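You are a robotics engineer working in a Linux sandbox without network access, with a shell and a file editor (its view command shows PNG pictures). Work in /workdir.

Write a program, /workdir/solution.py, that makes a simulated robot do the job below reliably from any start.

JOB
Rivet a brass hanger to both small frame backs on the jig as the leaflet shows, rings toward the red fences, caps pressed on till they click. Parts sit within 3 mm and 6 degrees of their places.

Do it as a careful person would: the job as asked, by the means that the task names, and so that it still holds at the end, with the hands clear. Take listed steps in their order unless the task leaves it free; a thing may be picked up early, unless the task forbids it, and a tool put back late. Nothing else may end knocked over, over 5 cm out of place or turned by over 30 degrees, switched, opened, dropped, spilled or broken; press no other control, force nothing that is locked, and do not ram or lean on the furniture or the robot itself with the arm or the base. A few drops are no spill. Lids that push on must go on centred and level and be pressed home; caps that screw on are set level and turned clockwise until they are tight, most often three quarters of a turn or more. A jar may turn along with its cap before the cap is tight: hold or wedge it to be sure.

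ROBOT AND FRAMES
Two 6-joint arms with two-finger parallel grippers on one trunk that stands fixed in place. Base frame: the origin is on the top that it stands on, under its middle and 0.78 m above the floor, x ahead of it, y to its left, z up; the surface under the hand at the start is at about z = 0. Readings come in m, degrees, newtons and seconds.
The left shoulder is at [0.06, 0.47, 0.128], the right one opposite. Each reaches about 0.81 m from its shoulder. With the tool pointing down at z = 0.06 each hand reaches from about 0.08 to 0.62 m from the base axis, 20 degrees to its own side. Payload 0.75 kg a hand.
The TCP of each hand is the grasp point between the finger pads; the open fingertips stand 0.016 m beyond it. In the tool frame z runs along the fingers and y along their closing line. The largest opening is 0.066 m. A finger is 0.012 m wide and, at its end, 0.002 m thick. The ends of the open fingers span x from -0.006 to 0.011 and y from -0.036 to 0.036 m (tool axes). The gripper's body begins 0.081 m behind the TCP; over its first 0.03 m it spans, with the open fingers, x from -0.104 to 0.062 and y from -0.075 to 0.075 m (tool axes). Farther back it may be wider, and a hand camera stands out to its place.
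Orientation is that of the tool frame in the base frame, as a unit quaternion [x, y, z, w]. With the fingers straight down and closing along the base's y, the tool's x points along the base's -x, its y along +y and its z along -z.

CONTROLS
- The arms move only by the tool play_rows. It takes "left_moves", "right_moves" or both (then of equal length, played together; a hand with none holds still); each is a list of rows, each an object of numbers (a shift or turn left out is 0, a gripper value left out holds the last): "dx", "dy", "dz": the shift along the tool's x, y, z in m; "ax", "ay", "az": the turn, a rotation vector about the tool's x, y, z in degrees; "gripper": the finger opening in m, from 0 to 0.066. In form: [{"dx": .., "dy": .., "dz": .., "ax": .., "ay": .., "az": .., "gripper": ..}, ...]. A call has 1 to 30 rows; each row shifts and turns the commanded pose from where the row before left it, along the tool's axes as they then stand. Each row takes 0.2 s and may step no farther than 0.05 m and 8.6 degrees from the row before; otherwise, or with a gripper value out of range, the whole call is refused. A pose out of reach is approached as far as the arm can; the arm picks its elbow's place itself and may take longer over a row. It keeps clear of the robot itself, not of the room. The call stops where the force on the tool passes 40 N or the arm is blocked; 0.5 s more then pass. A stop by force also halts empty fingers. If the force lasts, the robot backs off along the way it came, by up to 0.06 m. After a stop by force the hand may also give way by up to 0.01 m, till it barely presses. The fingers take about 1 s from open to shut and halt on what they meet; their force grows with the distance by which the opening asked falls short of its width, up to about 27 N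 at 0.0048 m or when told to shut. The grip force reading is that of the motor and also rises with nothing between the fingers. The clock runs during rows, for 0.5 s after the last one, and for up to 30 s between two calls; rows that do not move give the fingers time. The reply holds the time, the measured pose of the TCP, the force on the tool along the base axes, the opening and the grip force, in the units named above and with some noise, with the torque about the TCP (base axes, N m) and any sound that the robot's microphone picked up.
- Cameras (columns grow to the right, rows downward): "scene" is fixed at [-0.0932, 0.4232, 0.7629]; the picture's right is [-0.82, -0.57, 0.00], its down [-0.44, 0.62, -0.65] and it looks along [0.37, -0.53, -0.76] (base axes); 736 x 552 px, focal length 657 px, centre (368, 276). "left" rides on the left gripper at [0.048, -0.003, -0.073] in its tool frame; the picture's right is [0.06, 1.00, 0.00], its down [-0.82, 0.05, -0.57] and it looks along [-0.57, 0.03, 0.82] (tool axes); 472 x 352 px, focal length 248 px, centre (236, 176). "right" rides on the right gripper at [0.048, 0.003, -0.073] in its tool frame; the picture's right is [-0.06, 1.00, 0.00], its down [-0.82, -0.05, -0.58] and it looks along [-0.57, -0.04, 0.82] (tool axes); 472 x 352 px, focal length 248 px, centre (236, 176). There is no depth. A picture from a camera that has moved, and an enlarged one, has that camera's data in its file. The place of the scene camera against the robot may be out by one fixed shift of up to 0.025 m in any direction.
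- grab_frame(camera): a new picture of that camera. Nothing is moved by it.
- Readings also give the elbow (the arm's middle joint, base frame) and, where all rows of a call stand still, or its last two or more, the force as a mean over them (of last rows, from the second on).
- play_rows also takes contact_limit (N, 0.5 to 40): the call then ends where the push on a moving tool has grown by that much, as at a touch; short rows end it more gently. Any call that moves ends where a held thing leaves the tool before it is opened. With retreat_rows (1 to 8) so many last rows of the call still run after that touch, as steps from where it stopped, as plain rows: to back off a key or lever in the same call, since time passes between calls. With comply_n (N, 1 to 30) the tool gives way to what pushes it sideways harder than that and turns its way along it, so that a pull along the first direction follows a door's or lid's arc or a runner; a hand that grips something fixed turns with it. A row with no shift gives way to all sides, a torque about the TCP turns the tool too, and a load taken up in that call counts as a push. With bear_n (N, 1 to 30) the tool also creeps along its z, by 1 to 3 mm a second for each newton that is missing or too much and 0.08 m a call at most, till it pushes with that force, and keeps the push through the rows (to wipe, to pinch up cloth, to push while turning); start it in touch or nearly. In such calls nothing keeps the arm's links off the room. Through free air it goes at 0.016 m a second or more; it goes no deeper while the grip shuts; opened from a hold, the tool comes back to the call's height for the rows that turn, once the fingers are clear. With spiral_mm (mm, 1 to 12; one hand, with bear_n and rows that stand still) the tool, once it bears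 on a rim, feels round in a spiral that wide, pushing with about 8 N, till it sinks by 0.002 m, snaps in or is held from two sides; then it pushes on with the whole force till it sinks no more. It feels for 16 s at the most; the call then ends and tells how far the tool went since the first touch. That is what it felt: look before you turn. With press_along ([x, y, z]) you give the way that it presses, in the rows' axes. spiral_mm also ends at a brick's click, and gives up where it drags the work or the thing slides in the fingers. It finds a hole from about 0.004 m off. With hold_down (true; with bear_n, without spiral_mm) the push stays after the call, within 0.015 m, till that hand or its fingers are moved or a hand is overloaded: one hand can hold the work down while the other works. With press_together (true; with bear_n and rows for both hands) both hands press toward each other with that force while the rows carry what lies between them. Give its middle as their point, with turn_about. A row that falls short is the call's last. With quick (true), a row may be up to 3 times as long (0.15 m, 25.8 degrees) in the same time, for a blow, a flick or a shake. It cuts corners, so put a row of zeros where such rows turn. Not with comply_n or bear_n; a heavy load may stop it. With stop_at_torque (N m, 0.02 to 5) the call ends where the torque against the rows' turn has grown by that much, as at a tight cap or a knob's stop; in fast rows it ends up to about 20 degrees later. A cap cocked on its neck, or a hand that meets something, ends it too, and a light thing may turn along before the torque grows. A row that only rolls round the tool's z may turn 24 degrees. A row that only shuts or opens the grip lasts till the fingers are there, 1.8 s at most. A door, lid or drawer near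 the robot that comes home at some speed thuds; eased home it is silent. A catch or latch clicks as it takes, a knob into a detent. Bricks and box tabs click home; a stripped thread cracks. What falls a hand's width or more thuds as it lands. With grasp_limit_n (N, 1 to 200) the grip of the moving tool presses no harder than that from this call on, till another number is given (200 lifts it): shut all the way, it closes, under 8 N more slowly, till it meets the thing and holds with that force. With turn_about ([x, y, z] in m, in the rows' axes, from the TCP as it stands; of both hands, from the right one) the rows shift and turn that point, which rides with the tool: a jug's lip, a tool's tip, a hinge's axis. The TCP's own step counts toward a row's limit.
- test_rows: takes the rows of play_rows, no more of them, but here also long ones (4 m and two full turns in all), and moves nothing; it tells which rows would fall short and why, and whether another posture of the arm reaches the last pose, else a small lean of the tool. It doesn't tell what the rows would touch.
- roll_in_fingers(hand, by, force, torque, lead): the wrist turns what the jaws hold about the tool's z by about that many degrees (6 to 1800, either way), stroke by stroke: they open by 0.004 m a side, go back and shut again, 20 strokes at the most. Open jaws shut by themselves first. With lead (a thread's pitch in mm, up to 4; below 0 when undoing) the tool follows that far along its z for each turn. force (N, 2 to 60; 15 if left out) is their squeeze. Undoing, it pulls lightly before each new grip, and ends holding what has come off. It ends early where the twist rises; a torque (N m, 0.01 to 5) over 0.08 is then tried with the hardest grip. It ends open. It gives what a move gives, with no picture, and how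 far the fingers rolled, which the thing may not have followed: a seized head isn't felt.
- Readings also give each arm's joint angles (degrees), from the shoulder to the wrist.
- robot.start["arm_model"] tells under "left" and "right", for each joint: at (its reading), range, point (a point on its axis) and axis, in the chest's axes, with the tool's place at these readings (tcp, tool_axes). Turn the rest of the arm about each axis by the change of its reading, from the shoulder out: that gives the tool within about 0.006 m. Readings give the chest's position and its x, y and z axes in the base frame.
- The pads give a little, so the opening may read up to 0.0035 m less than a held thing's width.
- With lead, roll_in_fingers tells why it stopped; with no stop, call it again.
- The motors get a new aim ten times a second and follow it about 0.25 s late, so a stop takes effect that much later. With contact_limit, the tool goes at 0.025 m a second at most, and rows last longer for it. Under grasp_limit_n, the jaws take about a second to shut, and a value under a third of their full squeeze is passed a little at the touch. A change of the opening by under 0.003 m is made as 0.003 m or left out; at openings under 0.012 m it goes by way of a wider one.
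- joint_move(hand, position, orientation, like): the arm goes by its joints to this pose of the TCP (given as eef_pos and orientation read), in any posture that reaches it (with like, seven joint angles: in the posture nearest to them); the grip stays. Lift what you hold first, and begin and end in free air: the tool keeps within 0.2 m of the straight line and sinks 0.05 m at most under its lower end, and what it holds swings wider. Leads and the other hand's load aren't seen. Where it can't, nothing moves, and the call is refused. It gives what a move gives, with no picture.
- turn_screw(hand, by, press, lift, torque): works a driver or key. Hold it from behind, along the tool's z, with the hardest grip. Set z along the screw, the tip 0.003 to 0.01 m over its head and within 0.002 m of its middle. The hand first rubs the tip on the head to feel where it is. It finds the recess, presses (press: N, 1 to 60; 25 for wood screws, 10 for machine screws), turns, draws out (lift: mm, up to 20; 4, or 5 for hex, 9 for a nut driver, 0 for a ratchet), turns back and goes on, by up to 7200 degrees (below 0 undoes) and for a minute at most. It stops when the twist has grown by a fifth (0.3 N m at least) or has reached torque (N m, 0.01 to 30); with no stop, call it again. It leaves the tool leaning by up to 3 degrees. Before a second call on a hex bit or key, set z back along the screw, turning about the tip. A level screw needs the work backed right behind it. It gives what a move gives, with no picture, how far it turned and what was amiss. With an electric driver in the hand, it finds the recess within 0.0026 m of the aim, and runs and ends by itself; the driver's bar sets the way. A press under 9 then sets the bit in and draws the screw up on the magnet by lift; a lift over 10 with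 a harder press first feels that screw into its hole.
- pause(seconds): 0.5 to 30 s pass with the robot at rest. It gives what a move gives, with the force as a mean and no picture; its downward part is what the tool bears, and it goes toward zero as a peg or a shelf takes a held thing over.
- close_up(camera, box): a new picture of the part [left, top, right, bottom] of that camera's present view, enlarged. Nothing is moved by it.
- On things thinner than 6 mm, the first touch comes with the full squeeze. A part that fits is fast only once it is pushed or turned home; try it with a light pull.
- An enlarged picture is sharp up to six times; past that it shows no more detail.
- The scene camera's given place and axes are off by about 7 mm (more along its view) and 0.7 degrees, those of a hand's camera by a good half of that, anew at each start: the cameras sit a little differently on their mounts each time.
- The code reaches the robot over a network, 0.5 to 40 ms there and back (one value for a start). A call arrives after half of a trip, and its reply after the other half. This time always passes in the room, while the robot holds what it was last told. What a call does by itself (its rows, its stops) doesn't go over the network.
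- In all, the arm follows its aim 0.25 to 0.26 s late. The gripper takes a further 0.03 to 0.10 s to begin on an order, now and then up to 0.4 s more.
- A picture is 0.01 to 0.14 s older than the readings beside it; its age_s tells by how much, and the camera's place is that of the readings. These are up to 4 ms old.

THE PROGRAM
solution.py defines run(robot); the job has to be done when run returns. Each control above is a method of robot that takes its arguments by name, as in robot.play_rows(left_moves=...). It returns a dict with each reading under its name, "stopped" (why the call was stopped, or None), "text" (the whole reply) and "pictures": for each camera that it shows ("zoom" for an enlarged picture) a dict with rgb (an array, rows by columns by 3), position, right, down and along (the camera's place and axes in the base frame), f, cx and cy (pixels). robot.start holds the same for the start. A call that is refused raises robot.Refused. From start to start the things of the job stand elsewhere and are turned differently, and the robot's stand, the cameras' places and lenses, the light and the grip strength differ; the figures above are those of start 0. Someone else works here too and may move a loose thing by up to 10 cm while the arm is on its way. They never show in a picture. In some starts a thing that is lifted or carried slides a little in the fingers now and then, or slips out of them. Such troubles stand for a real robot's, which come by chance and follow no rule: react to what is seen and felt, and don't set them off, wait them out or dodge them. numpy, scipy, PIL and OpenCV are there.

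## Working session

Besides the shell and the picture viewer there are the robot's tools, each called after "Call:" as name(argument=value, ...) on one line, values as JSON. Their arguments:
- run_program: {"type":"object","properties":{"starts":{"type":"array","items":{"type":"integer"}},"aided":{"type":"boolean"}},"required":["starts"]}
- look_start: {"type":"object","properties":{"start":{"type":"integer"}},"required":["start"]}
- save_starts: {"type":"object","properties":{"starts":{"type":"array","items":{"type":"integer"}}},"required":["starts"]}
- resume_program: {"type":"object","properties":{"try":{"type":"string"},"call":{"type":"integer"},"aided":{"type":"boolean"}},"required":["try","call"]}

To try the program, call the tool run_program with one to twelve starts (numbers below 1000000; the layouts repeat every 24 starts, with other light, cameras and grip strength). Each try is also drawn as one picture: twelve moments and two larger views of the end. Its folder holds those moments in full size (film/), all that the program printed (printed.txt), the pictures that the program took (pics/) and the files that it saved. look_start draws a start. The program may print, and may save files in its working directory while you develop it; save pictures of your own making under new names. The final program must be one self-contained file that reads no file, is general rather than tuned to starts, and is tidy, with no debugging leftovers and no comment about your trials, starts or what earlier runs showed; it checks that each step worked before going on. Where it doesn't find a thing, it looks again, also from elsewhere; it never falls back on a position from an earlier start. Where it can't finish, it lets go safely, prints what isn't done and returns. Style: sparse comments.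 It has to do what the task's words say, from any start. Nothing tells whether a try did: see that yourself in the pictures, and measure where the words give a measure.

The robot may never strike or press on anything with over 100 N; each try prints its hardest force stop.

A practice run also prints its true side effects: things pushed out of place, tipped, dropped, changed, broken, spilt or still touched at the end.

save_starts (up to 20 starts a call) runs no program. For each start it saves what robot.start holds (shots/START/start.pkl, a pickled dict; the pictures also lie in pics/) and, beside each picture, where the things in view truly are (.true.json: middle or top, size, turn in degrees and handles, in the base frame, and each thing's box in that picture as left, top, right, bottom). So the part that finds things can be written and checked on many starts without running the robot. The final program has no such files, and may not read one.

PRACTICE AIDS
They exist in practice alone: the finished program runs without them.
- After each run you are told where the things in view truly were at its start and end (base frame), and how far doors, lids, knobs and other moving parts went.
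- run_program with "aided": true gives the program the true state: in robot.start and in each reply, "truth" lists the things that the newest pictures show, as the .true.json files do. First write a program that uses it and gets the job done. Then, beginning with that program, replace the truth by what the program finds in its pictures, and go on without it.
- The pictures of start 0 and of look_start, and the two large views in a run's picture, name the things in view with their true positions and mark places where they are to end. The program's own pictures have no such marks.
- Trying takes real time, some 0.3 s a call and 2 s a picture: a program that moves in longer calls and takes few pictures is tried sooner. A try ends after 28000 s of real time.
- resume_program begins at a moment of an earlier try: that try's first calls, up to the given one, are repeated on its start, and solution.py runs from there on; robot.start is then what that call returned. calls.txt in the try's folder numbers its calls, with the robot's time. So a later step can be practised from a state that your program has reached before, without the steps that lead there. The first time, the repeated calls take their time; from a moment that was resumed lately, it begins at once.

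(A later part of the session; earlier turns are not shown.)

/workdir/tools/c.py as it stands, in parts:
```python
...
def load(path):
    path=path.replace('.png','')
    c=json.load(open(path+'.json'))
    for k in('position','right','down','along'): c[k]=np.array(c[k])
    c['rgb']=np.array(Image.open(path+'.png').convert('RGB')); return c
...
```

```bash
cd /workdir; cat dev/arm.py
```

```text
class Trouble(Exception):
    """A step did not work out."""


def gap(A, B):
    return np.concatenate([B[:3, 3] - A[:3, 3], rotvec(B[:3, :3] @ A[:3, :3].T)])


def between(A, B, step, swing):
    e = gap(A, B)
    n = int(max(1, np.ceil(np.linalg.norm(e[:3]) / step), np.ceil(np.linalg.norm(e[3:]) / swing)))
    return [pose(rot(t * e[3:]) @ A[:3, :3], A[:3, 3] + t * e[:3]) for t in np.arange(1, n + 1) / n]


def shifted(T, d):
    return pose(T[:3, :3], T[:3, 3] + d)


def facing(yaw, lean=0.0, roll=0.0):
    """Tool axes: down, leaning by so many degrees toward the heading yaw, rolled about the fingers."""
    return turn(Z, yaw) @ turn(Y, 180 - lean) @ turn(Z, roll)


class Kinematics:
    def __init__(self, start, side):
        model = start["arm_model"][side]
        self.used = [i for i, (lo, hi) in enumerate(model["range"]) if hi > lo]
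        chest = pose(np.eye(3), start["chest position"])
        self.at = np.radians(model["at"])[self.used]
        self.limits = np.radians(model["range"])[self.used]
        self.axes = unit(np.array(model["axis"])[self.used])
        self.points = apply(chest, np.array(model["point"])[self.used])
        u, _, vt = np.linalg.svd(np.array(model["tool_axes"]).T)
        self.tool = chest @ pose(u @ vt, model["tcp"])
        self.skew = np.array([np.cross(np.eye(3), a) for a in self.axes])

    def chain(self, q):
        R, p, axes, points = np.eye(3), np.zeros(3), [], []
        for a, c, K, d in zip(self.axes, self.points, self.skew, q - self.at):
            axes.append(R @ a)
            points.append(R @ c + p)
            R = R @ (np.eye(3) + np.sin(d) * K + (1 - np.cos(d)) * K @ K)
            p = points[-1] - R @ c
        return np.array(axes), np.array(points), pose(R, p) @ self.tool

    def forward(self, q):
        return self.chain(q)[2]

    def jacobian(self, q):
        axes, points, T = self.chain(q)
        return np.vstack([np.cross(axes, T[:3, 3] - points).T, axes.T]), T

    def inverse(self, T, q):
        for _ in range(40):
            J, now = self.jacobian(q)
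            e = gap(now, T)
            if np.abs(e).max() < 1e-6:
                return q
            step = np.linalg.solve(J.T @ J + 1e-6 * np.eye(6), J.T @ e)
            q = q + step * min(1, 0.4 / np.abs(step).max())
        return None

    def allows(self, q, margin=0.05):
        return bool(np.all((q > self.limits[:, 0] + margin) & (q < self.limits[:, 1] - margin)))


class Arm:
    """One arm, in the frame of the jig. Its joints stick, so commands lead by a learnt dead band."""

    def __init__(self, robot, side):
        self.robot, self.side = robot, side
        self.sign = 1 if side == "left" else -1
        self.kin = Kinematics(robot.start, side)
        self.base = self.stand = np.eye(4)
        self.load, self.centre = None, True
        self.offsets, self.errors, self.sightings = np.zeros(6), np.zeros(18), []
        self.read(robot.start)
        self.aim = self.kin.forward(self.q)
        self.lens = View(robot.start["pictures"][side])
        self.mount = self.given_mount = inv(self.aim) @ self.lens.T
        self.band = np.radians([0.1, 0.5, 0.25, 0.1, 0.1, 0.1])
        self.doubt = np.array([np.diag(np.radians([0.3, b]) ** 2) for b in (0.05, 0.2, 0.1, 0.05, 0.05, 0.05)])

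    def read(self, reply):
        self.reply = reply
        get = lambda name: reply[f"{self.side}_{name}"]
        q = np.radians(get("joint angles"))[self.kin.used]
        J, T = self.kin.jacobian(q)
        e = gap(T, pose(Rotation.from_quat(get("orientation")).as_matrix(), get("eef_pos")))
        weight = vec(15, 15, 15, 1, 1, 1)
        A = np.vstack([J * weight[:, None], np.eye(6)])
        self.q = q + np.linalg.lstsq(A, np.r_[e * weight, np.zeros(6)], rcond=None)[0]
        self.force = np.array(reply.get(f"{self.side}_mean force", get("force")))
        self.width = get("gripper_width")

    def tool(self, q=None):
        return self.base @ self.kin.forward((self.q if q is None else q) + self.offsets)

    def solve(self, T, near=None):
        q = self.kin.inverse(inv(self.base) @ T, (self.q if near is None else near) + self.offsets)
        return q - self.offsets if q is not None and self.kin.allows(q - self.offsets) else None

    def posture(self, T):
        """The joint angles for a pose, with the elbow up and the wrist bent away from its dead centre."""
        local = inv(self.base) @ T
        wrist = apply(local, (0, 0, -0.2)) - self.kin.points[0]
        heading = -self.sign * np.arctan2(wrist[1], wrist[0])
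        for roll in (0, 1.5, -1.5):
            q = self.kin.inverse(local, vec(heading, 0.1, 1.4, roll, 1.4, 0))
            if q is not None:
                q = (q + np.pi) % (2 * np.pi) - np.pi
                if q[4] < 0:
                    q[3:] = q[3] - np.copysign(np.pi, q[3]), -q[4], q[5] - np.copysign(np.pi, q[5])
                if self.kin.allows(q - self.offsets, 0.09) and q[4] > 0.25:
                    return q - self.offsets
        return None

    def rise(self, q, by):
        path = [q]
        for P in between(self.tool(q), shifted(self.tool(q), by * Z), 0.02, 1) if by > 0 else []:
            q = self.solve(P, q)
            if q is None or q[4] < 0.15:
                break
            path.append(q)
        return path

    def send(self, aims, grip=None, **options):
        rows, poses = [], [self.aim]
        for q in aims:
            for T in between(poses[-1], self.kin.forward(q), 0.048, 0.145):
                D = inv(poses[-1]) @ T
                values = np.r_[D[:3, 3], np.degrees(rotvec(D[:3, :3]))].round(8).tolist()
                rows.append(dict(zip(("dx", "dy", "dz", "ax", "ay", "az"), values)))
                poses.append(T)
        if grip is not None:
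            rows[0]["gripper"] = float(grip)
        for i in range(0, len(rows), 30):
            self.read(self.robot.play_rows(**{f"{self.side}_moves": rows[i:i + 30]}, **options))
            self.aim = poses[min(i + 30, len(rows))]
            if self.reply["stopped"]:
                self.aim = self.kin.forward(self.q)
                self.doubt[:, 0, 0] += np.radians(1) ** 2
                return False
        return True

    def follow(self, path, grip=None, free=True):
        """Run through joint positions; free says that nothing is touched, so the miss is all friction."""
        start = last = self.q
        before = ([start] + path)[-2]
        if np.abs(path[-1] - before).max() > 0.03:
            path = path[:-1] + [before + t * (path[-1] - before) for t in (0.6, 0.9, 1)]
        aims, way = [], np.zeros(6)
        for q in path:
            moving = np.abs(q - last) > 1e-4
            way = np.where(moving, np.sign(q - last), way)
            last = np.where(moving, q, last)
            aims.append(q + way * self.band)
        if not self.send(aims + [aims[-1]] * 2 + [path[-1] if self.centre else aims[-1]], grip):
            raise Trouble(f"the {self.side} arm was stopped: {self.reply['stopped']}")
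        if free:
            self.learn(start, path[-1], way)

    def learn(self, start, goal, way):
        """Share the miss between the dead band and an error in the pose taken to be commanded."""
        miss, drift = goal - self.q, np.zeros(6)
        keep("learn", (self.side, start, goal, self.q, way, self.band.copy()))
        if np.abs(miss).max() > 0.015:
            log("resync", self.side, np.degrees(miss))
            self.doubt[:, 0, 0] += miss ** 2
        self.doubt[:, 0, 0] += (0.01 * np.linalg.norm(goal - start)) ** 2 + np.radians(0.05) ** 2
        self.doubt[:, 1, 1] += np.radians(0.005) ** 2
        for j in np.flatnonzero(way):
            h = vec(1, way[j])
            gain = self.doubt[j] @ h / (h @ self.doubt[j] @ h + np.radians(0.08) ** 2)
            drift[j] = gain[0] * miss[j]
            self.band[j] = np.clip(self.band[j] + gain[1] * miss[j], 0, 0.03)
            self.doubt[j] -= np.outer(gain, h @ self.doubt[j])
        self.aim = self.kin.forward(self.kin.inverse(self.aim, goal) - drift)

    def line(self, T, step=0.03, start=None):
        q = self.q if start is None else start
        path = []
        for P in between(self.tool(q), T, step, 4 * step + 0.01):
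            q = self.solve(P, q)
            if q is None:
                raise Trouble(f"the {self.side} arm cannot reach")
            path.append(q)
        return path

    def move(self, T, step=0.03, grip=None, free=True):
        self.follow(self.line(T, step), grip, free)

    def trim(self, T, within=3e-4, point=TIP, free=True):
        """Bring a point of the tool to where T has it, moving as few of the sticky joints as will do."""
        for _ in range(8):
            now = self.tool()
            e = np.r_[apply(T, point) - apply(now, point), gap(now, T)[3:]]
            if np.linalg.norm(e * (1, 1, 0.6, 0.01, 0.01, 0.01)) < within:
                return True
            axes, points, _ = self.kin.chain(self.q + self.offsets)
            axes, weight = axes @ self.base[:3, :3].T, vec(1, 1, 1, 0.012, 0.012, 0.012)
            J = np.hstack([np.cross(axes, apply(now, point) - apply(self.base, points)), axes]).T * weight[:, None]
            risk, options = (0.15 * self.band * np.linalg.norm(J, axis=0)) ** 2, []
            for used in (np.array([k >> j & 1 for j in range(6)]) for k in range(1, 64)):
                step = np.linalg.lstsq(J * used, e * weight, rcond=1e-4)[0]
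                options.append((np.sum((J @ step - e * weight) ** 2) + risk @ used + 1e-4 * step @ step, step))
            self.follow([self.q + min(options, key=lambda o: o[0])[1]], None, free)
        return False

    def grip(self, width, limit=200):
        self.read(self.robot.play_rows(**{f"{self.side}_moves": [{"gripper": float(width)}, {}, {}]},
                                       grasp_limit_n=limit))
        return self.width

    def view(self, picture):
        view = View(picture)
        view.T = self.tool() @ self.mount
        return view

    def look(self):
        return self.view(self.robot.grab_frame(camera=self.side)["pictures"][self.side])

    def zoom(self, P, radius):
        """An enlarged picture round a point."""
        C = apply(inv(self.tool() @ self.mount), P)
        size = self.lens.size
        half = np.clip(radius * self.lens.f / C[2], size[1] / 12, size[1] / 2) * size / size[1]
        middle = np.clip(self.lens.pixel(C), half, size - half)
        return self.enlarge(np.r_[middle - half, middle + half])

    def enlarge(self, box):
        box = np.round(box).astype(int).tolist()
        return self.view(self.robot.close_up(camera=self.side, box=box)["pictures"]["zoom"])

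    def calibrate(self, camera, information):
        """Add one sighting of the camera's true pose and refit joint offsets, mount and stand."""
        floor = np.diag(vec(2e-4, 2e-4, 2e-4, 1e-3, 1e-3, 1e-3) ** 2)
        weight = np.linalg.cholesky(np.linalg.inv(np.linalg.inv(information) + floor)).T
        self.sightings.append((self.q, camera, weight))
        spread = np.r_[0.01, 0.01, 0.01, 0.05, 0.05, 0.05, [0.004] * 3, [0.007] * 3, 0.02, 0.02, 0.003, 0.01, 0.01, 0.03]

        def misfit(x):
            self.offsets, self.mount, self.base = x[:6], self.given_mount @ nudge(x[6:12]), self.stand @ nudge(x[12:])
            out = [x / spread]
            for q, seen, w in self.sightings:
                D = inv(seen) @ self.tool(q) @ self.mount
                out.append(w @ np.r_[D[:3, 3], rotvec(D[:3, :3])])
            return np.concatenate(out)

        self.errors = least_squares(misfit, self.errors, loss="soft_l1", f_scale=2, x_scale=spread).x
        return np.linalg.norm(misfit(self.errors)[-6:])
```

```bash
cd /workdir; cat dev/vis.py dev/plan.py
```

```text
def outline(view, M):
    """Pixels, picture normals and depths of edge points (rows of point and tangent)."""
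    T = inv(view.T)
    C = apply(T, M[:, :3])
    uv = view.pixel(C)
    t = unit(view.pixel(C + 1e-4 * M[:, 3:6] @ T[:3, :3].T) - uv + 1e-12)
    return uv, t[:, ::-1] * (1, -1), C[:, 2]


def find_edges(view, M, reach):
    """The clearest colour step across each edge point, within reach pixels."""
    uv, n, depth = outline(view, M)
    s = np.arange(-reach - 1, reach + 1.01, 0.5)
    across = uv[:, None] + s[:, None] * n[:, None]
    along = n[:, None, ::-1] * (1, -1)
    profile = sum(sample(view.rgb, across + k * along) for k in (-1.2, 0, 1.2)) / 3
    change = profile[:, 2:] - profile[:, :-2]
    step = np.where(M[:, 6:].any(1)[:, None], (change * M[:, None, 6:]).sum(2), np.linalg.norm(change, axis=2))
    s = s[1:-1]
    i = np.argmax((step * np.exp(-0.5 * (s / reach) ** 2))[:, 1:-1], 1) + 1
    a, b, c = (step[np.arange(len(i)), i + k] for k in (-1, 0, 1))
    offset = s[i] + 0.5 * np.clip(0.5 * (a - c) / np.minimum(a - 2 * b + c, -1e-6), -1, 1)
    seen = view.inside(uv, reach + 1) & (depth > 0.03) & (sample(view.clear(reach), uv) > 0.5)
    return uv + offset[:, None] * n, n, seen, seen & (b > 5) & (b >= np.maximum(a, c))


def fit_edges(views, model, spread, reaches):
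    """Fit parameters so that model(x, view) lies on the edges seen; gives them, their information and the support."""
    x, spread = np.zeros(len(spread)), np.asarray(spread, float)
    for reach in reaches:
        found = [find_edges(v, model(x, v), reach) for v in views]
        scale = max(0.4, reach / 5)

        def misfit(y):
            return np.concatenate([((v.project(model(y, v)[ok, :3]) - uv[ok]) * n[ok]).sum(1)
                                   for v, (uv, n, _, ok) in zip(views, found)])

        for _ in range(3):
            r = misfit(x)
            J = np.column_stack([(misfit(x + 1e-3 * d) - r) / 1e-3 for d in np.diag(spread)])
            w = 1 / (1 + (r / scale) ** 2) / (2 * scale) ** 2
            H = J.T * w @ J + np.eye(len(x))
            x = x - spread * np.linalg.solve(H, J.T @ (w * r) + x / spread)
    good = np.sum(np.abs(misfit(x)) < 1)
    return x, H / np.outer(spread, spread), good / max(1, sum(f[2].sum() for f in found)), good


def carried(T, M):
    return np.hstack([apply(T, M[:, :3]), M[:, 3:6] @ T[:3, :3].T, M[:, 6:]])


def redness(view):
    smooth = cv2.GaussianBlur(view.rgb, (0, 0), 1) + 10
    return np.clip(np.log(smooth[..., 0] / smooth[..., 1]), -0.15, 0.75)


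def patch(x0, x1, y0, y1, z, step):
    x, y = np.meshgrid(*(np.linspace(a, b, 2 + int((b - a) / step)) for a, b in ((x0, x1), (y0, y1))))
    return np.column_stack([x.ravel(), y.ravel(), np.full(x.size, z)])


def jig_edges(eye):
    edges = []
    for y in (-ANVIL_Y, ANVIL_Y):
        left, right = y + ANVIL_HALF, y - ANVIL_HALF
        end = ANVIL_Z if eye[0] < 0.091 else 0.058
        edges += [segment((-0.06, right, ANVIL_Z), (0.08, right, ANVIL_Z), colour=STEEL),
                  segment((0.08, left, ANVIL_Z), (-0.06, left, ANVIL_Z), colour=STEEL),
                  segment((-0.06, left, ANVIL_Z), (-0.06, right, ANVIL_Z), 0.003, STEEL),
                  segment((0.091, right, end), (0.091, left, end), 0.003, STEEL),
                  segment((0.103, right, 0.058), (0.103, left, 0.058), 0.003, RED),
                  circle(vec(POCKET_X, y, ANVIL_Z), POCKET_R, colour=-STEEL)]
    return np.vstack(edges)


def jig_colours():
    parts = [(patch(-0.05, 0.08, -0.012, 0.012, 0.018, 0.02), 0.35), (patch(-0.1, -0.09, -0.11, 0.11, 0.018, 0.03), 0.35),
             (patch(-0.13, -0.12, -0.12, 0.12, BOARD_Z, 0.03), -0.15)]
    for y in (-ANVIL_Y, ANVIL_Y):
        parts += [(patch(0.094, 0.1, y - 0.023, y + 0.023, 0.058, 0.006), 0.75),
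                  (patch(-0.055, 0.08, y - 0.022, y + 0.022, ANVIL_Z, 0.02), -0.05)]
    red = np.concatenate([np.full(len(P), value) for P, value in parts])
    return np.vstack([P for P, _ in parts]), red


def best_pose(view, poses):
    """Of these poses of the jig in the camera's frame, the one whose colours agree best with the picture."""
    P, red = jig_colours()
    image, clear, scores = redness(view), view.clear(2), []
    for block in np.array_split(poses, 1 + len(poses) // 3000):
        uv = view.pixel(P @ block[:, :3, :3].transpose(0, 2, 1) + block[:, None, :3, 3])
        seen = view.inside(uv) * sample(clear, uv)
        scores.append((seen * (0.06 - np.minimum((sample(image, uv) - red) ** 2, 0.15))).sum(1))
    return poses[np.argmax(np.concatenate(scores))]


def find_jig(view):
    grid = np.stack(np.meshgrid(np.arange(0.15, 0.55, 0.008), np.arange(-0.3, 0.3, 0.008)), -1).reshape(-1, 2)
    poses = np.concatenate([np.tile(pose(turn(Z, a), (0, 0, 0)), (len(grid), 1, 1)) for a in range(-30, 31, 5)])
    poses[:, :2, 3] = np.tile(grid, (len(poses) // len(grid), 1))
    return view.T @ best_pose(view, inv(view.T) @ poses)


def sight_jig(arm, rough):
    """Locate the hand's camera against the jig and add that to the arm's calibration."""
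    view = arm.look()
    if rough:
        tilts = np.radians(np.stack(np.meshgrid(*[np.arange(-10, 10.1, 1)] * 2, np.arange(-8, 8.1, 2)), -1).reshape(-1, 3))
        poses = np.tile(np.eye(4), (len(tilts), 1, 1))
        poses[:, :3, :3] = rot(tilts)
        view.T = inv(best_pose(view, poses @ inv(view.T)))
    start, edges = view.T, jig_edges(view.T[:3, 3])
    model = lambda x, v: carried(start @ inv(nudge(x)) @ inv(start), edges)
    x, information, support, count = fit_edges([view], model, [0.02] * 3 + [0.1] * 3, (12, 10, 8, 6, 4, 3, 2, 2))
    if support < 0.6 or count < 80:
        return False
    miss = arm.calibrate(start @ nudge(x), information)
    log("sight", arm.side, round(support, 2), count, "miss", round(miss, 1), "move", gap(start, start @ nudge(x))[:3] * 1e3)
    return True


def box_points(lo, hi, step):
    axes = [np.linspace(a, b, 2 + int((b - a) / step)) for a, b in zip(lo, hi)]
    P = np.stack(np.meshgrid(*axes), -1).reshape(-1, 3)
    return P[np.any((P == lo) | (P == hi), 1)]


def finger_points(width):
    back = np.r_[0:0.03:0.004, 0.03:0.09:0.008]
    half, thick = np.minimum(0.005 + 0.36 * back, 0.027), np.minimum(0.002 + 0.43 * back, 0.026)
    return np.vstack([np.column_stack([TIP[0] + a * half, side * (width / 2 + b * thick), TIP[2] - back])
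                      for side in (-1, 1) for a in (-1, 0, 1) for b in (0, 1)])


HAND_POINTS = np.vstack([box_points(*map(np.array, corners), 0.015) for corners in (
    ((-0.023, -0.075, -0.106), (0.023, 0.075, -0.08)), ((-0.036, -0.03, -0.19), (0.036, 0.03, -0.1)),
    ((0.04, -0.01, -0.092), (0.062, 0.01, -0.066)), ((-0.105, -0.022, -0.158), (-0.05, 0.022, -0.11)))])


def block(lo, hi):
    lo, hi = np.array(lo), np.array(hi)
    return pose(np.eye(3), (lo + hi) / 2), (hi - lo) / 2


def distance(P, solid):
    d = np.abs(apply(inv(solid[0]), P)) - solid[1]
    return np.linalg.norm(np.maximum(d, 0), axis=-1) + np.minimum(d.max(-1), 0)


class Room:
    """What the arms have to keep clear of."""

    def __init__(self, arms):
        self.arms, self.loose, self.floor = arms, {}, 0.0
        self.fixed = [block((-0.14, -0.34, -0.05), (0.14, 0.34, BOARD_Z)), block((-0.115, -0.13, 0), (0.115, 0.13, 0.019)),
                      (pose(turn(Y, 25), (0.245, -0.1, 0.12)), vec(0.03, 0.215, 0.155))]
        for s in (-1, 1):
            y, h = s * ANVIL_Y, ANVIL_HALF
            self.fixed += [block((-0.06, y - h, 0), (0.091, y + h, ANVIL_Z)), block((0.091, y - h, 0), (0.103, y + h, 0.058)),
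                           block((-0.06, s * STAND_Y - 0.03, 0), (0.06, s * STAND_Y + 0.03, ANVIL_Z)),
                           block((-0.025, s * POST_Y - 0.006, 0), (0.025, s * POST_Y + 0.006, 0.03))]
        self.clutter = [block((-0.11, 0.37, 0), (0.4, 0.7, 0.08)), block((0.11, -0.7, 0), (0.4, -0.39, 0.08))]

    def solids(self):
        return self.fixed + list(self.loose.values())

    def level(self, P):
        """The height of whatever lies at these places."""
        z = np.zeros(np.shape(P)[:-1])
        for T, half in self.solids():
            over = np.all(np.abs(apply(inv(T), P * vec(1, 1, 0) + T[2, 3] * Z)[..., :2]) < half[:2], -1)
            z = np.where(over, np.maximum(z, T[2, 3] + half[2]), z)
        return z

    def in_sight(self, eye, P):
        seen = np.ones(len(P), bool)
        for T, half in self.solids():
            a, b = apply(inv(T), P), apply(inv(T), eye)
            t = (np.stack([-half, half])[:, None] - a) / (b - a + 1e-12)
            seen &= np.maximum(t.min(0).max(1), 0) > np.minimum(t.max(0).min(1), 1)
        return seen

    def limbs(self, arm, q):
        joints = apply(arm.base, arm.kin.chain(q + arm.offsets)[1])
        t = np.linspace(0, 1, 10)[:, None]
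        return np.vstack([a + t * (b - a) for a, b in ((joints[1], joints[2]), (joints[2], joints[4]))])

    def hand_room(self, T, width, load=None):
        body, fingers = apply(T, HAND_POINTS), apply(T, finger_points(width))
        P = np.vstack([body, fingers] + ([] if load is None else [apply(T, load)]))
        return min([P[:, 2].min() - self.floor] + [distance(P, s).min() for s in self.solids()]
                   + [distance(body, s).min() for s in self.clutter])

    def arm_room(self, arm, q):
        other = self.arms[self.arms[0] is arm]
        limbs, hand = self.limbs(arm, q), apply(arm.tool(q), HAND_POINTS[::3])
        mine = np.vstack([limbs, hand, apply(arm.tool(q), finger_points(arm.width)[::6])])
        padding = np.where(np.arange(len(mine)) < len(limbs), 0.04, 0.005)
        theirs = np.vstack([self.limbs(other, other.q), apply(other.tool(), HAND_POINTS[::3]),
                            apply(other.tool(), finger_points(other.width)[::6])])
        apart = np.linalg.norm(mine[:, None] - theirs, axis=2) - padding[:, None] - padding
        trunk = np.linalg.norm(mine[:, :2] - arm.base[:2, 3], axis=1) - padding - np.where(mine[:, 2] < 0.08, 0.06, 0.03)
        foot = np.linalg.norm(hand[:, :2] - limbs[0, :2], axis=1) - np.where(hand[:, 2] < 0.04, 0.11, 0.08)
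        return min([apart.min(), trunk.min(), foot.min()] + [distance(limbs, s).min() - 0.04 for s in self.fixed + self.clutter])

    def room(self, arm, q, width=None):
        return min(self.hand_room(arm.tool(q), arm.width if width is None else width, arm.load), self.arm_room(arm, q))

    def route(self, arm, T):
        """Straight up, across by the joints, straight down; as low as leaves room."""
        goal = arm.posture(T)
        if goal is None:
            return None
        now, best = arm.tool(), (0.004, None)
        for height in (0, 0.07, 0.1, 0.13, 0.16, 0.2, 0.24):
            up, down = (arm.rise(q, height - P[2, 3]) for q, P in ((arm.q, now), (goal, T)))
            n = 2 + int(np.abs(down[-1] - up[-1]).max() / 0.07)
            across = [up[-1] + t * (down[-1] - up[-1]) for t in (1 - np.cos(np.linspace(0, np.pi, n + 1))) / 2]
            room = min(self.room(arm, q) for q in across)
            if room > best[0]:
                best = room, up[1:] + across[1:] + down[-2::-1]
            if room > 0.018:
                break
        return best[1]

    def travel(self, arm, T, grip=None):
        for _ in range(3):
            path = self.route(arm, T)
            if path is None:
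                break
            arm.follow(path, grip)
            if np.linalg.norm(gap(arm.tool(), T)[:3]) < 0.012:
                return
        raise Trouble(f"no clear way for the {arm.side} hand")

    def park(self, arm):
        self.travel(arm, arm.base @ pose(facing(0), (0.26, arm.sign * 0.41, 0.22)))
```

```bash
cd /workdir; cat dev/setup.py dev/search.py dev/shapes.py dev/x3.py tools/lib.py; cat /tmp/t6.py
```

```text
def aimed(arm, R, target, reach):
    """The tool pose with axes R whose camera has the target in its free upper part, reach away."""
    sight = arm.mount[:3, :3] @ unit(vec(0, -0.38, 1))
    return pose(R, target - R @ (arm.mount[:3, 3] + reach * sight))


def locate(robot, room):
    left, right = room.arms
    for arm, x, y in ((right, 0.27, -0.1), (left, 0.27, 0.08), (right, 0.35, -0.15), (right, 0.2, -0.1)):
        for each in room.arms:
            each.base = each.stand = np.eye(4)
            T = pose(facing(0), (x, y, 0.25) if each is arm else (0.26, each.sign * 0.41, 0.25))
            each.move(T, grip=0.066)
        arm.base = arm.stand = inv(find_jig(arm.look()))
        if sight_jig(arm, True):
            return arm
    raise Trouble("the jig is not to be seen")


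def calibrate(room, arm):
    s = arm.sign
    for yaw, lean, roll, y, reach in ((-90, 12, -90, 0.02, 0.27), (-90, 5, -20, 0.02, 0.24), (-60, 0, -110, 0.03, 0.2),
                                      (0, 0, 0, 0.064, 0.17), (-10, 35, 0, 0.02, 0.22), (-25, 70, -90, 0.03, 0.26),
                                      (-140, 25, -140, 0.02, 0.22), (-90, 35, 0, 0.0, 0.22)):
        R = facing(s * yaw, lean, s * roll)
        for T in (aimed(arm, R, vec(0.02, s * (y + more), ANVIL_Z), reach) for more in (0, 0.03, 0.06)):
            if room.route(arm, T) is not None and room.room(arm, arm.posture(T)) > 0.025:
                room.travel(arm, T)
                sight_jig(arm, len(arm.sightings) < 3)
                break
        else:
            log("skip", yaw, lean, roll)
    if len(arm.sightings) < 4:
        raise Trouble(f"the {arm.side} camera does not find the jig")
    log(arm.side, "offsets", np.degrees(arm.errors[:6]), "mount", arm.errors[6:9] * 1e3, np.degrees(arm.errors[9:12]),
        "base", inv(arm.base)[:3, 3] * 1e3, np.degrees(rotvec(arm.base[:3, :3])), "band", np.degrees(arm.band))


def prepare(robot):
    room = Room([Arm(robot, "left"), Arm(robot, "right")])
    first = locate(robot, room)
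    second = room.arms[room.arms[0] is first]
    second.base = first.base
    calibrate(room, first)
    room.park(first)
    second.base = second.stand = first.base
    calibrate(room, second)
    room.park(second)
    return room


class Survey:
    """Looks over the bench bit by bit, always where most of the likely places are still unseen."""

    def __init__(self, room, likely):
        self.room = room
        P = patch(-0.27, 0.27, -0.49, 0.49, 0, 0.0125)
        P[:, 2] = room.level(P) + 0.005
        self.cells = P[P[:, 2] < 0.07]
        self.weight = likely(self.cells) * np.where(self.cells[:, 2] < 0.02, 1, 0.1)
        self.barred = set()

    def covered(self, arm, camera, sight):
        C = apply(inv(camera), self.cells)
        u, v = (arm.lens.pixel(C) / arm.lens.size).T
        return sight & (np.abs(u - 0.5) < 0.47) & (v > 0.04) & (v < np.where(np.abs(u - 0.5) < 0.13, 0.46, 0.31))

    def next(self, arm):
        options = []
        for eye in patch(-0.2, 0.16, -0.4, 0.4, 0.26, 0.055):
            if arm.sign * eye[1] < -0.06:
                continue
            away = np.linalg.norm((self.cells - eye)[:, :2], axis=1)
            sight = (away < 0.2) & self.room.in_sight(eye, self.cells)
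            for yaw in range(0, 360, 45):
                for lean in (-10, 10):
                    T = pose(facing(yaw, lean), eye - facing(yaw, lean) @ arm.mount[:3, 3])
                    key = (arm.side, *eye, yaw, lean)
                    if key not in self.barred:
                        options.append((self.weight @ self.covered(arm, T @ arm.mount, sight), key, T, sight))
        for _, key, T, sight in sorted(options, key=lambda o: -o[0]):
            self.barred.add(key)
            q = arm.posture(T)
            if q is not None and self.room.room(arm, q) > 0.025 and self.room.route(arm, T) is not None:
                self.room.travel(arm, T, grip=OPEN)
                self.weight[self.covered(arm, arm.tool() @ arm.mount, sight)] *= 0.02
                w, h = arm.lens.size / 2
                return [arm.enlarge((x, 0, x + w * 1.06, h * 1.06)) for x in (0, w * 0.94)]
        raise Trouble(f"the {arm.side} hand has nowhere left to look from")


class Turned:
    """A part with a round outline. Its rims are radius and height in mm, and the way that a flat face there looks."""

    def __init__(self, name, rims, waist, lying):
        self.name, self.waist, self.lying = name, waist, lying
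        self.profile, self.faces = np.array(rims)[:, :2] / 1000, np.array(rims)[:, 2]
        self.middle, self.radius = vec(0, 0, self.profile[-1, 1] / 2), 0.011
        self.rims = [circle(vec(0, 0, z), r, 2 * int(4 + 3000 * r)) for r, z in self.profile]

    def edges(self, T, eye):
        """The edges that show; the sides mirror their surroundings, so rims of upward faces count more."""
        rows = [rim[::1 if face * T[2, 2] > 0.7 else 2] for rim, face in zip(self.rims, self.faces) if face or abs(T[2, 2]) < 0.7]
        eye = apply(inv(T), eye)
        rho, toward = np.hypot(*eye[:2]), np.arctan2(eye[1], eye[0])
        for (r0, z0), (r1, z1) in zip(self.profile, self.profile[1:]):
            ratio = (r0 + (eye[2] - z0) * (r1 - r0) / (z1 - z0)) / rho if z1 - z0 > 0.002 else 1
            for a in (toward + np.arccos(ratio), toward - np.arccos(ratio)) if abs(ratio) < 0.999 else ():
                out = vec(np.cos(a), np.sin(a), 0)
                rows.append(segment(r0 * out + z0 * Z, r1 * out + z1 * Z, 0.0012 * np.linalg.norm(eye) / rho))
        M = np.vstack(rows)
        ray = M[:, None, :3] + np.geomspace(3e-4, 0.016, 12)[:, None] * unit(eye - M[:, None, :3])
        within = np.interp(ray[..., 2], *self.profile.T[::-1], -1, -1) - np.hypot(ray[..., 0], ray[..., 1])
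        return carried(T, M[within.max(1) < 3e-5])

    def rests(self):
        """The poses in which it can lie at the origin."""
        tilts = [(self.lying, a) for a in range(0, 360, 12)] + [(0, 0)] + [(180, 0)] * (self.lying == 90)
        return [self.resting(turn(Z, a) @ turn(Y, tilt)) for tilt, a in tilts]

    def resting(self, R):
        return pose(R, -R @ self.middle * (1, 1, 0) - (np.vstack(self.rims)[:, :3] @ R[2]).min() * Z)


RIVET = Turned("rivet", [(6.4, 0, -1), (7, 0.5, 0), (7, 1.6, 1), (3, 1.6, 1), (3, 12.5, 0), (1.9, 14.5, 1)], 0.006, 110)
CAP = Turned("cap", [(3.3, 0, -1), (7, 0, -1), (7, 7, 0), (6, 9.4, 1)], 0.014, 90)


def shrunk(view, k):
    small = copy.copy(view)
    small.size = np.round(view.size * min(1, k))
    k = small.size[0] / view.size[0]
    small.f, small.c = view.f * k, (view.c + 0.5) * k - 0.5
    small.rgb = cv2.resize(view.rgb, tuple(small.size.astype(int)), interpolation=cv2.INTER_AREA)
    return small


def edge_field(view):
    """Sharp edges as vectors of their doubled angle; soft shading and shadows drop out."""
    image = cv2.GaussianBlur(view.rgb, (0, 0), 0.7)
    gx, gy = (cv2.Sobel(image, cv2.CV_32F, *d) / 8 for d in ((1, 0), (0, 1)))
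    power = (gx * gx + gy * gy).sum(2) + 1e-6
    ridge = np.maximum(np.sqrt(power) - cv2.GaussianBlur(np.sqrt(power), (0, 0), 2.5), 0) ** 2
    weight = ridge / (ridge + 1 + 2 * np.percentile(power, 25)) * view.clear(1) / power
    return np.dstack([(gx * gx - gy * gy).sum(2), (2 * gx * gy).sum(2)]) * weight[..., None]


def match(view, shape, anchors, rests, span):
    """Poses, best first, in which the outline follows the picture's edges, each within span of an anchor."""
    k = np.median(apply(inv(view.T), anchors)[:, 2]) / view.f / (shape.radius / 50)
    fine = shrunk(view, k)
    fine.rgb = cv2.GaussianBlur(edge_field(fine), (0, 0), max(0.5, 1.2 / max(1, k)))
    small = shrunk(fine, max(1, k) / 2)
    pad, found = 200, []
    field = np.pad(small.rgb, ((pad, pad), (pad, pad), (0, 0)))
    for P in anchors:
        n = min(60, int(span * small.f / apply(inv(view.T), P)[2]) + 1)
        windows = np.lib.stride_tricks.sliding_window_view(field, (2 * n + 1,) * 2, (0, 1))
        for rest in rests:
            T = shifted(rest, P)
            uv, normal, _ = outline(small, shape.edges(T, view.T[:3, 3]))
            u, v = np.clip(np.round(uv).astype(int) + pad - n, 0, np.array(windows.shape[1::-1]) - 1).T
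            weight = np.column_stack([normal[:, 0] ** 2 - normal[:, 1] ** 2, 2 * normal.prod(1)]).astype(np.float32)
            score = np.tensordot(weight, windows[v, u], 2) / len(u)
            C = apply(T, shape.middle)
            shift = np.array(np.unravel_index(score.argmax(), score.shape))[::-1] - n
            found.append((score.max(), shifted(T, small.on_level(small.project(C) + shift, C[2]) - C)))
    return sorted(found, key=lambda f: -f[0])


def refine(views, shape, T, spread, reaches):
    """Fit a part's pose to the pictures; spread is how far it may shift and turn about its middle."""
    C = apply(T, shape.middle)
    change = lambda x: pose(np.eye(3), C) @ nudge(x) @ pose(np.eye(3), -C)
    for stage in (reaches[:-2], reaches[-2:]):
        edges = {id(v): shape.edges(T, v.T[:3, 3]) for v in views}
        x, _, support, count = fit_edges(views, lambda x, v: carried(change(x), edges[id(v)]), spread, stage)
        T = change(x) @ T
    return T, support, count / sum(map(len, edges.values()))


def run(robot):
    robot = Recorder(robot)
    room = prepare(robot)
    for s in (-1, 1):
        room.loose[s] = block((-0.09, s * STAND_Y - 0.05, 0.048), (0.09, s * STAND_Y + 0.05, 0.051))
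    for arm in room.arms:
        s = arm.sign
        survey = Survey(room, lambda P: (s * P[:, 1] > -0.02) * np.where((np.abs(P[:, 0]) < 0.19) & (np.abs(P[:, 1]) < 0.42), 1, 0.1))
        total = survey.weight.sum()
        for k in range(7):
            t = time.time()
            views = survey.next(arm)
            log("survey", arm.side, views[0].T[:3, 3], survey.weight.sum() / total, time.time() - t)
            for v in views:
                keep_view("survey", v, true_things(robot, "press rivet", "rivet cap"))
            for o, P in true_things(robot, "press rivet", "rivet cap"):
                if any(v.inside(v.project(P), 10) for v in views) and room.in_sight(views[0].T[:3, 3], P[None]):
                    keep_view("part", arm.zoom(P, 0.02), (o, P))
        for o, P in true_things(robot, "press rivet", "rivet cap", "brass hanger"):
            if s * P[1] > 0:
                n = 0
                for yaw in np.random.default_rng(1).permutation(range(0, 360, 30)):
                    T = pose(facing(yaw), P + (0, 0, 0.06))
                    q = arm.posture(T)
                    if n < 2 and q is not None and room.room(arm, q) > 0.008 and room.in_sight((T @ arm.mount)[:3, 3], P[None] + 0.002 * Z) and room.route(arm, T) is not None:
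                        room.travel(arm, T)
                        keep_view("close", arm.zoom(P, 0.014 if "rivet" in o["name"] else 0.03), (o, P))
                        n += 1
        room.park(arm)
import os,pickle,json,sys
from PIL import Image
for f in os.environ.get('MODS','geo const arm vis').split():
    exec(compile(open(f'/workdir/dev/{f}.py').read(),f'/workdir/dev/{f}.py','exec'))
np.set_printoptions(precision=2, suppress=True, linewidth=200)
log=print
def loadpic(path):
    path=path.replace('.png','')
    c=json.load(open(path+'.json')); c['rgb']=np.array(Image.open(path+'.png').convert('RGB')); return c
def draw(view,Ms,scale=1,cols=((0,255,255),(255,0,255),(255,255,0),(0,255,0))):
    im=cv2.resize(view.rgb.astype(np.uint8),None,fx=scale,fy=scale,interpolation=cv2.INTER_CUBIC)
    for M,col in zip(Ms,cols*9):
        for u in view.project(np.atleast_2d(M)[:,:3]):
            if abs(u).max()<1e4: cv2.circle(im,tuple((((u+.5)*scale-.5)*16).round().astype(int)),12,col,-1,cv2.LINE_AA,4)
    return im
def sheet(ims,out='/tmp/a.png',cols=3,w=None):
    if w: ims=[cv2.resize(i,(w,int(i.shape[0]*w/i.shape[1])),interpolation=cv2.INTER_AREA) for i in ims]
    H=max(i.shape[0] for i in ims);W=max(i.shape[1] for i in ims)
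    M=np.zeros((H*((len(ims)+cols-1)//cols),W*cols,3),np.uint8)
    for k,i in enumerate(ims): M[k//cols*H:k//cols*H+i.shape[0],k%cols*W:k%cols*W+i.shape[1]]=i
    Image.fromarray(M).save(out)
def unpickle(path):
    out=[]
    with open(path,'rb') as f:
        while True:
            try: out.append(pickle.load(f))
            except EOFError: return out
def kept(run,name): return [(n,t) for n,k,t in unpickle(f'/workdir/runs/{run}/kept.pkl') if k==name]
_P={}
def picfile(run,n):
    import glob
    if run not in _P:
        R=unpickle(f'/workdir/runs/{run}/record.pkl')
        calls=[i for i in range(1,len(R)) if R[i][2].get('pictures')]
        files=[f for f in sorted(glob.glob(f'/workdir/runs/{run}/pics/*.png'),key=lambda f:int(f.split('/')[-1].split('_')[0])) if '/000_' not in f]
        if len(files)!=len(calls): print('mismatch',len(files),len(calls))
        _P[run]=dict(zip(calls,files))
    return _P[run][n]
def kview(run,n,d):
    v=View.__new__(View); v.__dict__.update(d)
    v.rgb=np.array(Image.open(picfile(run,n)).convert('RGB'),np.float32) if d['rgb'] is None else cv2.imdecode(d['rgb'],1).astype(np.float32); return v
def offline(s,jx=None):
    class Rb: start=pickle.load(open(f'/workdir/shots/{s}/start.pkl','rb'))
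    room=Room([Arm(Rb,'left'),Arm(Rb,'right')])
    for a in room.arms:
        a.base=pose(np.eye(3),(-(jx or (0.335 if s in(7,9,12,19) else 0.285)),0.06,0))
        a.q=a.posture(a.base @ pose(facing(0), (0.26, a.sign * 0.41, 0.22)))
    return room
keep=lambda *a:None
keep_view=keep
import os; os.environ['MODS']='geo const arm vis plan shapes'
exec(open('/workdir/tools/lib.py').read())
import time
ims=[];out=[]
for s in (3,11,17,20):
  run=f'014_start{s}'
  for n,(d,(o,P)) in kept(run,'close'):
    if 'hanger' in o['name']: continue
    v=kview(run,n,d); shape=CAP if 'cap' in o['name'] else RIVET
    t=time.time()
    A=vec(P[0]+0.004,P[1]-0.003,0.012 if P[2]>0.012 else 0)
    f=match(v,shape,[A],shape.rests(),0.012); sc,T=f[0]
    other=RIVET if shape is CAP else CAP
    T2,sup,cnt=refine([v],shape,T,[.002,.002,.005,.02,.02,.2],(8,6,4,3,2,2))
    print(s,n,shape.name,o['tilt'],[round(float(x[0]),2) for x in f[:3]],'other',round(match(v,other,[A],other.rests(),0.012)[0][0],2),round(sup,2),(apply(T2,shape.middle)-P)*1e3,T2[:3,2],round(time.time()-t,2))
    u=v.project(P).astype(int)*2; im=draw(v,[shape.edges(T2,v.T[:3,3])],2); ims.append(im[u[1]-240:u[1]+240,u[0]-240:u[0]+240])
    out.append((s,n,shape.name,T2,P))
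pickle.dump(out,open('/tmp/close.pkl','wb'))
sheet(ims,cols=7,w=270)
```

View /workdir/start0/pics/000_scene.png

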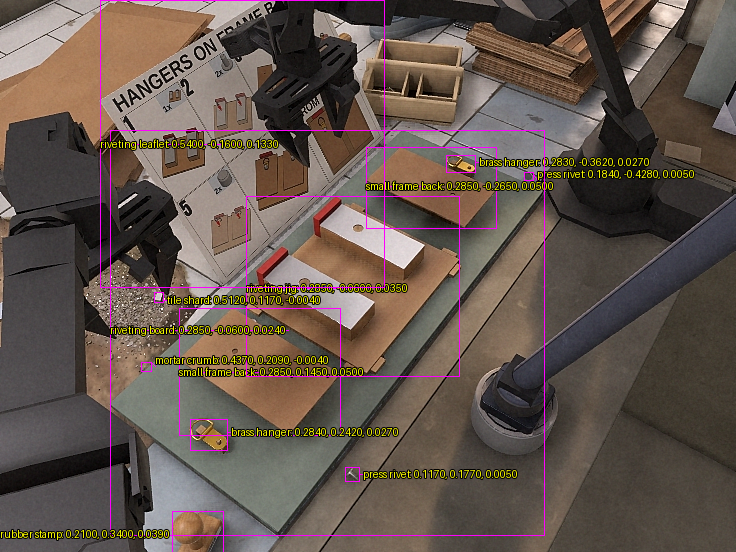

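View /tmp/a.png

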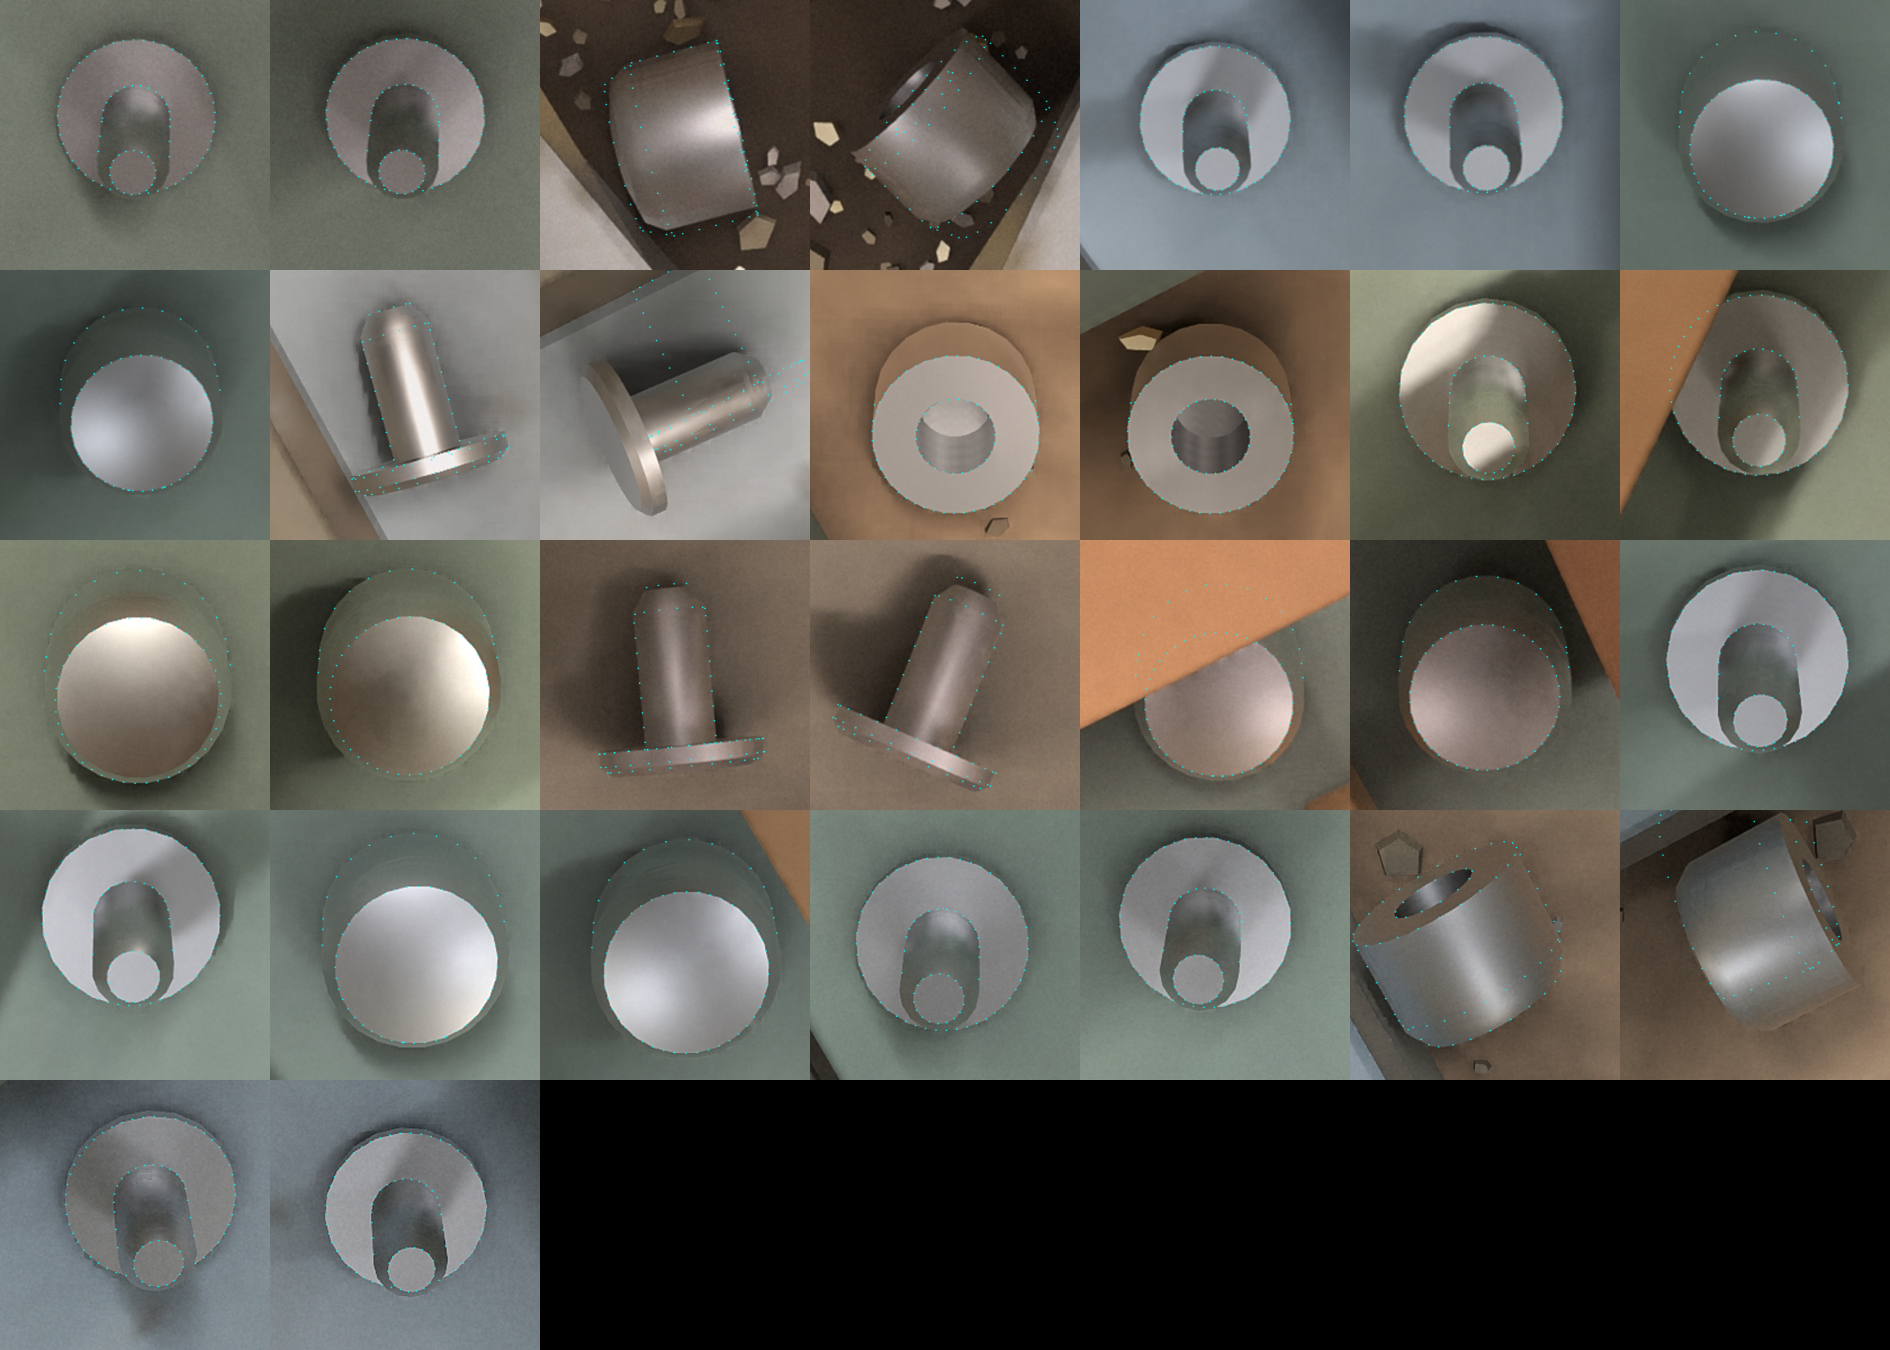

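```bash
cd /workdir; cat tools/truth.py; python3 - <<'E'
import json,glob
seen=set()
for s in range(24):
    for f in glob.glob(f'shots/{s}/pics/*.true.json'):
        t=json.load(open(f))
        t=t if isinstance(t,list) else t.get('things',t)
        for o in t:
            if o['name'] in('rivet cap','press rivet','brass hanger','small frame back'):
                k=(o['name'],tuple(o['size']),o.get('tilt'))
                if k not in seen: seen.add(k); print(s,o)
E
```

```text
import json,glob,numpy as np
def truth(s):
    out={}
    for f in glob.glob(f'/workdir/shots/{s}/pics/*.true.json'):
        t=json.load(open(f))
        for o in (t if isinstance(t,list) else t.get('things',t)):
            out[(o['name'],tuple(o.get('centre',o.get('top',[0]))))]=o
    return list(out.values())
if __name__=='__main__':
    names=set()
    for s in range(24):
        T=truth(s); names|={o['name'] for o in T}
        j=np.array([o['centre'] for o in T if o['name']=='riveting jig'][0])*(1,1,0)
        print(s,int(j[0]*1e3),' '.join(f"{o['name'].split()[-1][0]}{tuple(int(round(v)) for v in (np.array(o['centre'])-j)*1e3)}{'/'+str(o['tilt']) if o['tilt'] else ''}".replace(' ','') for o in sorted(T,key=lambda o:o['name']) if o['name'] in('press rivet',)))
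    print(names)
0 {'name': 'press rivet', 'centre': [0.117, 0.177, 0.005], 'size': [0.014, 0.014, 0.014], 'yaw': 89.0, 'tilt': 110, 'foot_top_z': [-0.005, 0.015], 'box': [345, 467, 359, 481]}
0 {'name': 'small frame back', 'centre': [0.285, 0.145, 0.05], 'size': [0.1, 0.18, 0.003], 'yaw': -90.0, 'tilt': 0, 'foot_top_z': [0.048, 0.051], 'box': [179, 308, 340, 435]}
0 {'name': 'brass hanger', 'centre': [0.284, 0.242, 0.027], 'size': [0.03, 0.051, 0.006], 'yaw': -90.0, 'tilt': 0, 'foot_top_z': [0.024, 0.03], 'box': [190, 419, 227, 450]}
0 {'name': 'rivet cap', 'centre': [0.355, 0.085, 0.017], 'size': [0.014, 0.014, 0.01], 'yaw': -70.0, 'tilt': 0, 'foot_top_z': [0.012, 0.022]}
1 {'name': 'press rivet', 'centre': [0.339, 0.313, 0.007], 'size': [0.014, 0.014, 0.014], 'yaw': -129.0, 'tilt': 0, 'foot_top_z': [0.0, 0.015], 'box': [133, 450, 146, 464]}
1 {'name': 'rivet cap', 'centre': [0.442, 0.225, -0.002], 'size': [0.014, 0.014, 0.01], 'yaw': 89.0, 'tilt': 180, 'foot_top_z': [-0.007, 0.003], 'box': [156, 372, 167, 383]}
3 {'name': 'rivet cap', 'centre': [0.454, 0.124, 0.0], 'size': [0.014, 0.014, 0.01], 'yaw': 76.0, 'tilt': 87, 'foot_top_z': [-0.01, 0.009], 'box': [177, 326, 189, 337]}
20 {'name': 'rivet cap', 'centre': [0.356, 0.308, 0.0], 'size': [0.014, 0.014, 0.01], 'yaw': 1.0, 'tilt': 90, 'foot_top_z': [-0.009, 0.008], 'box': [352, 165, 360, 173]}
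```

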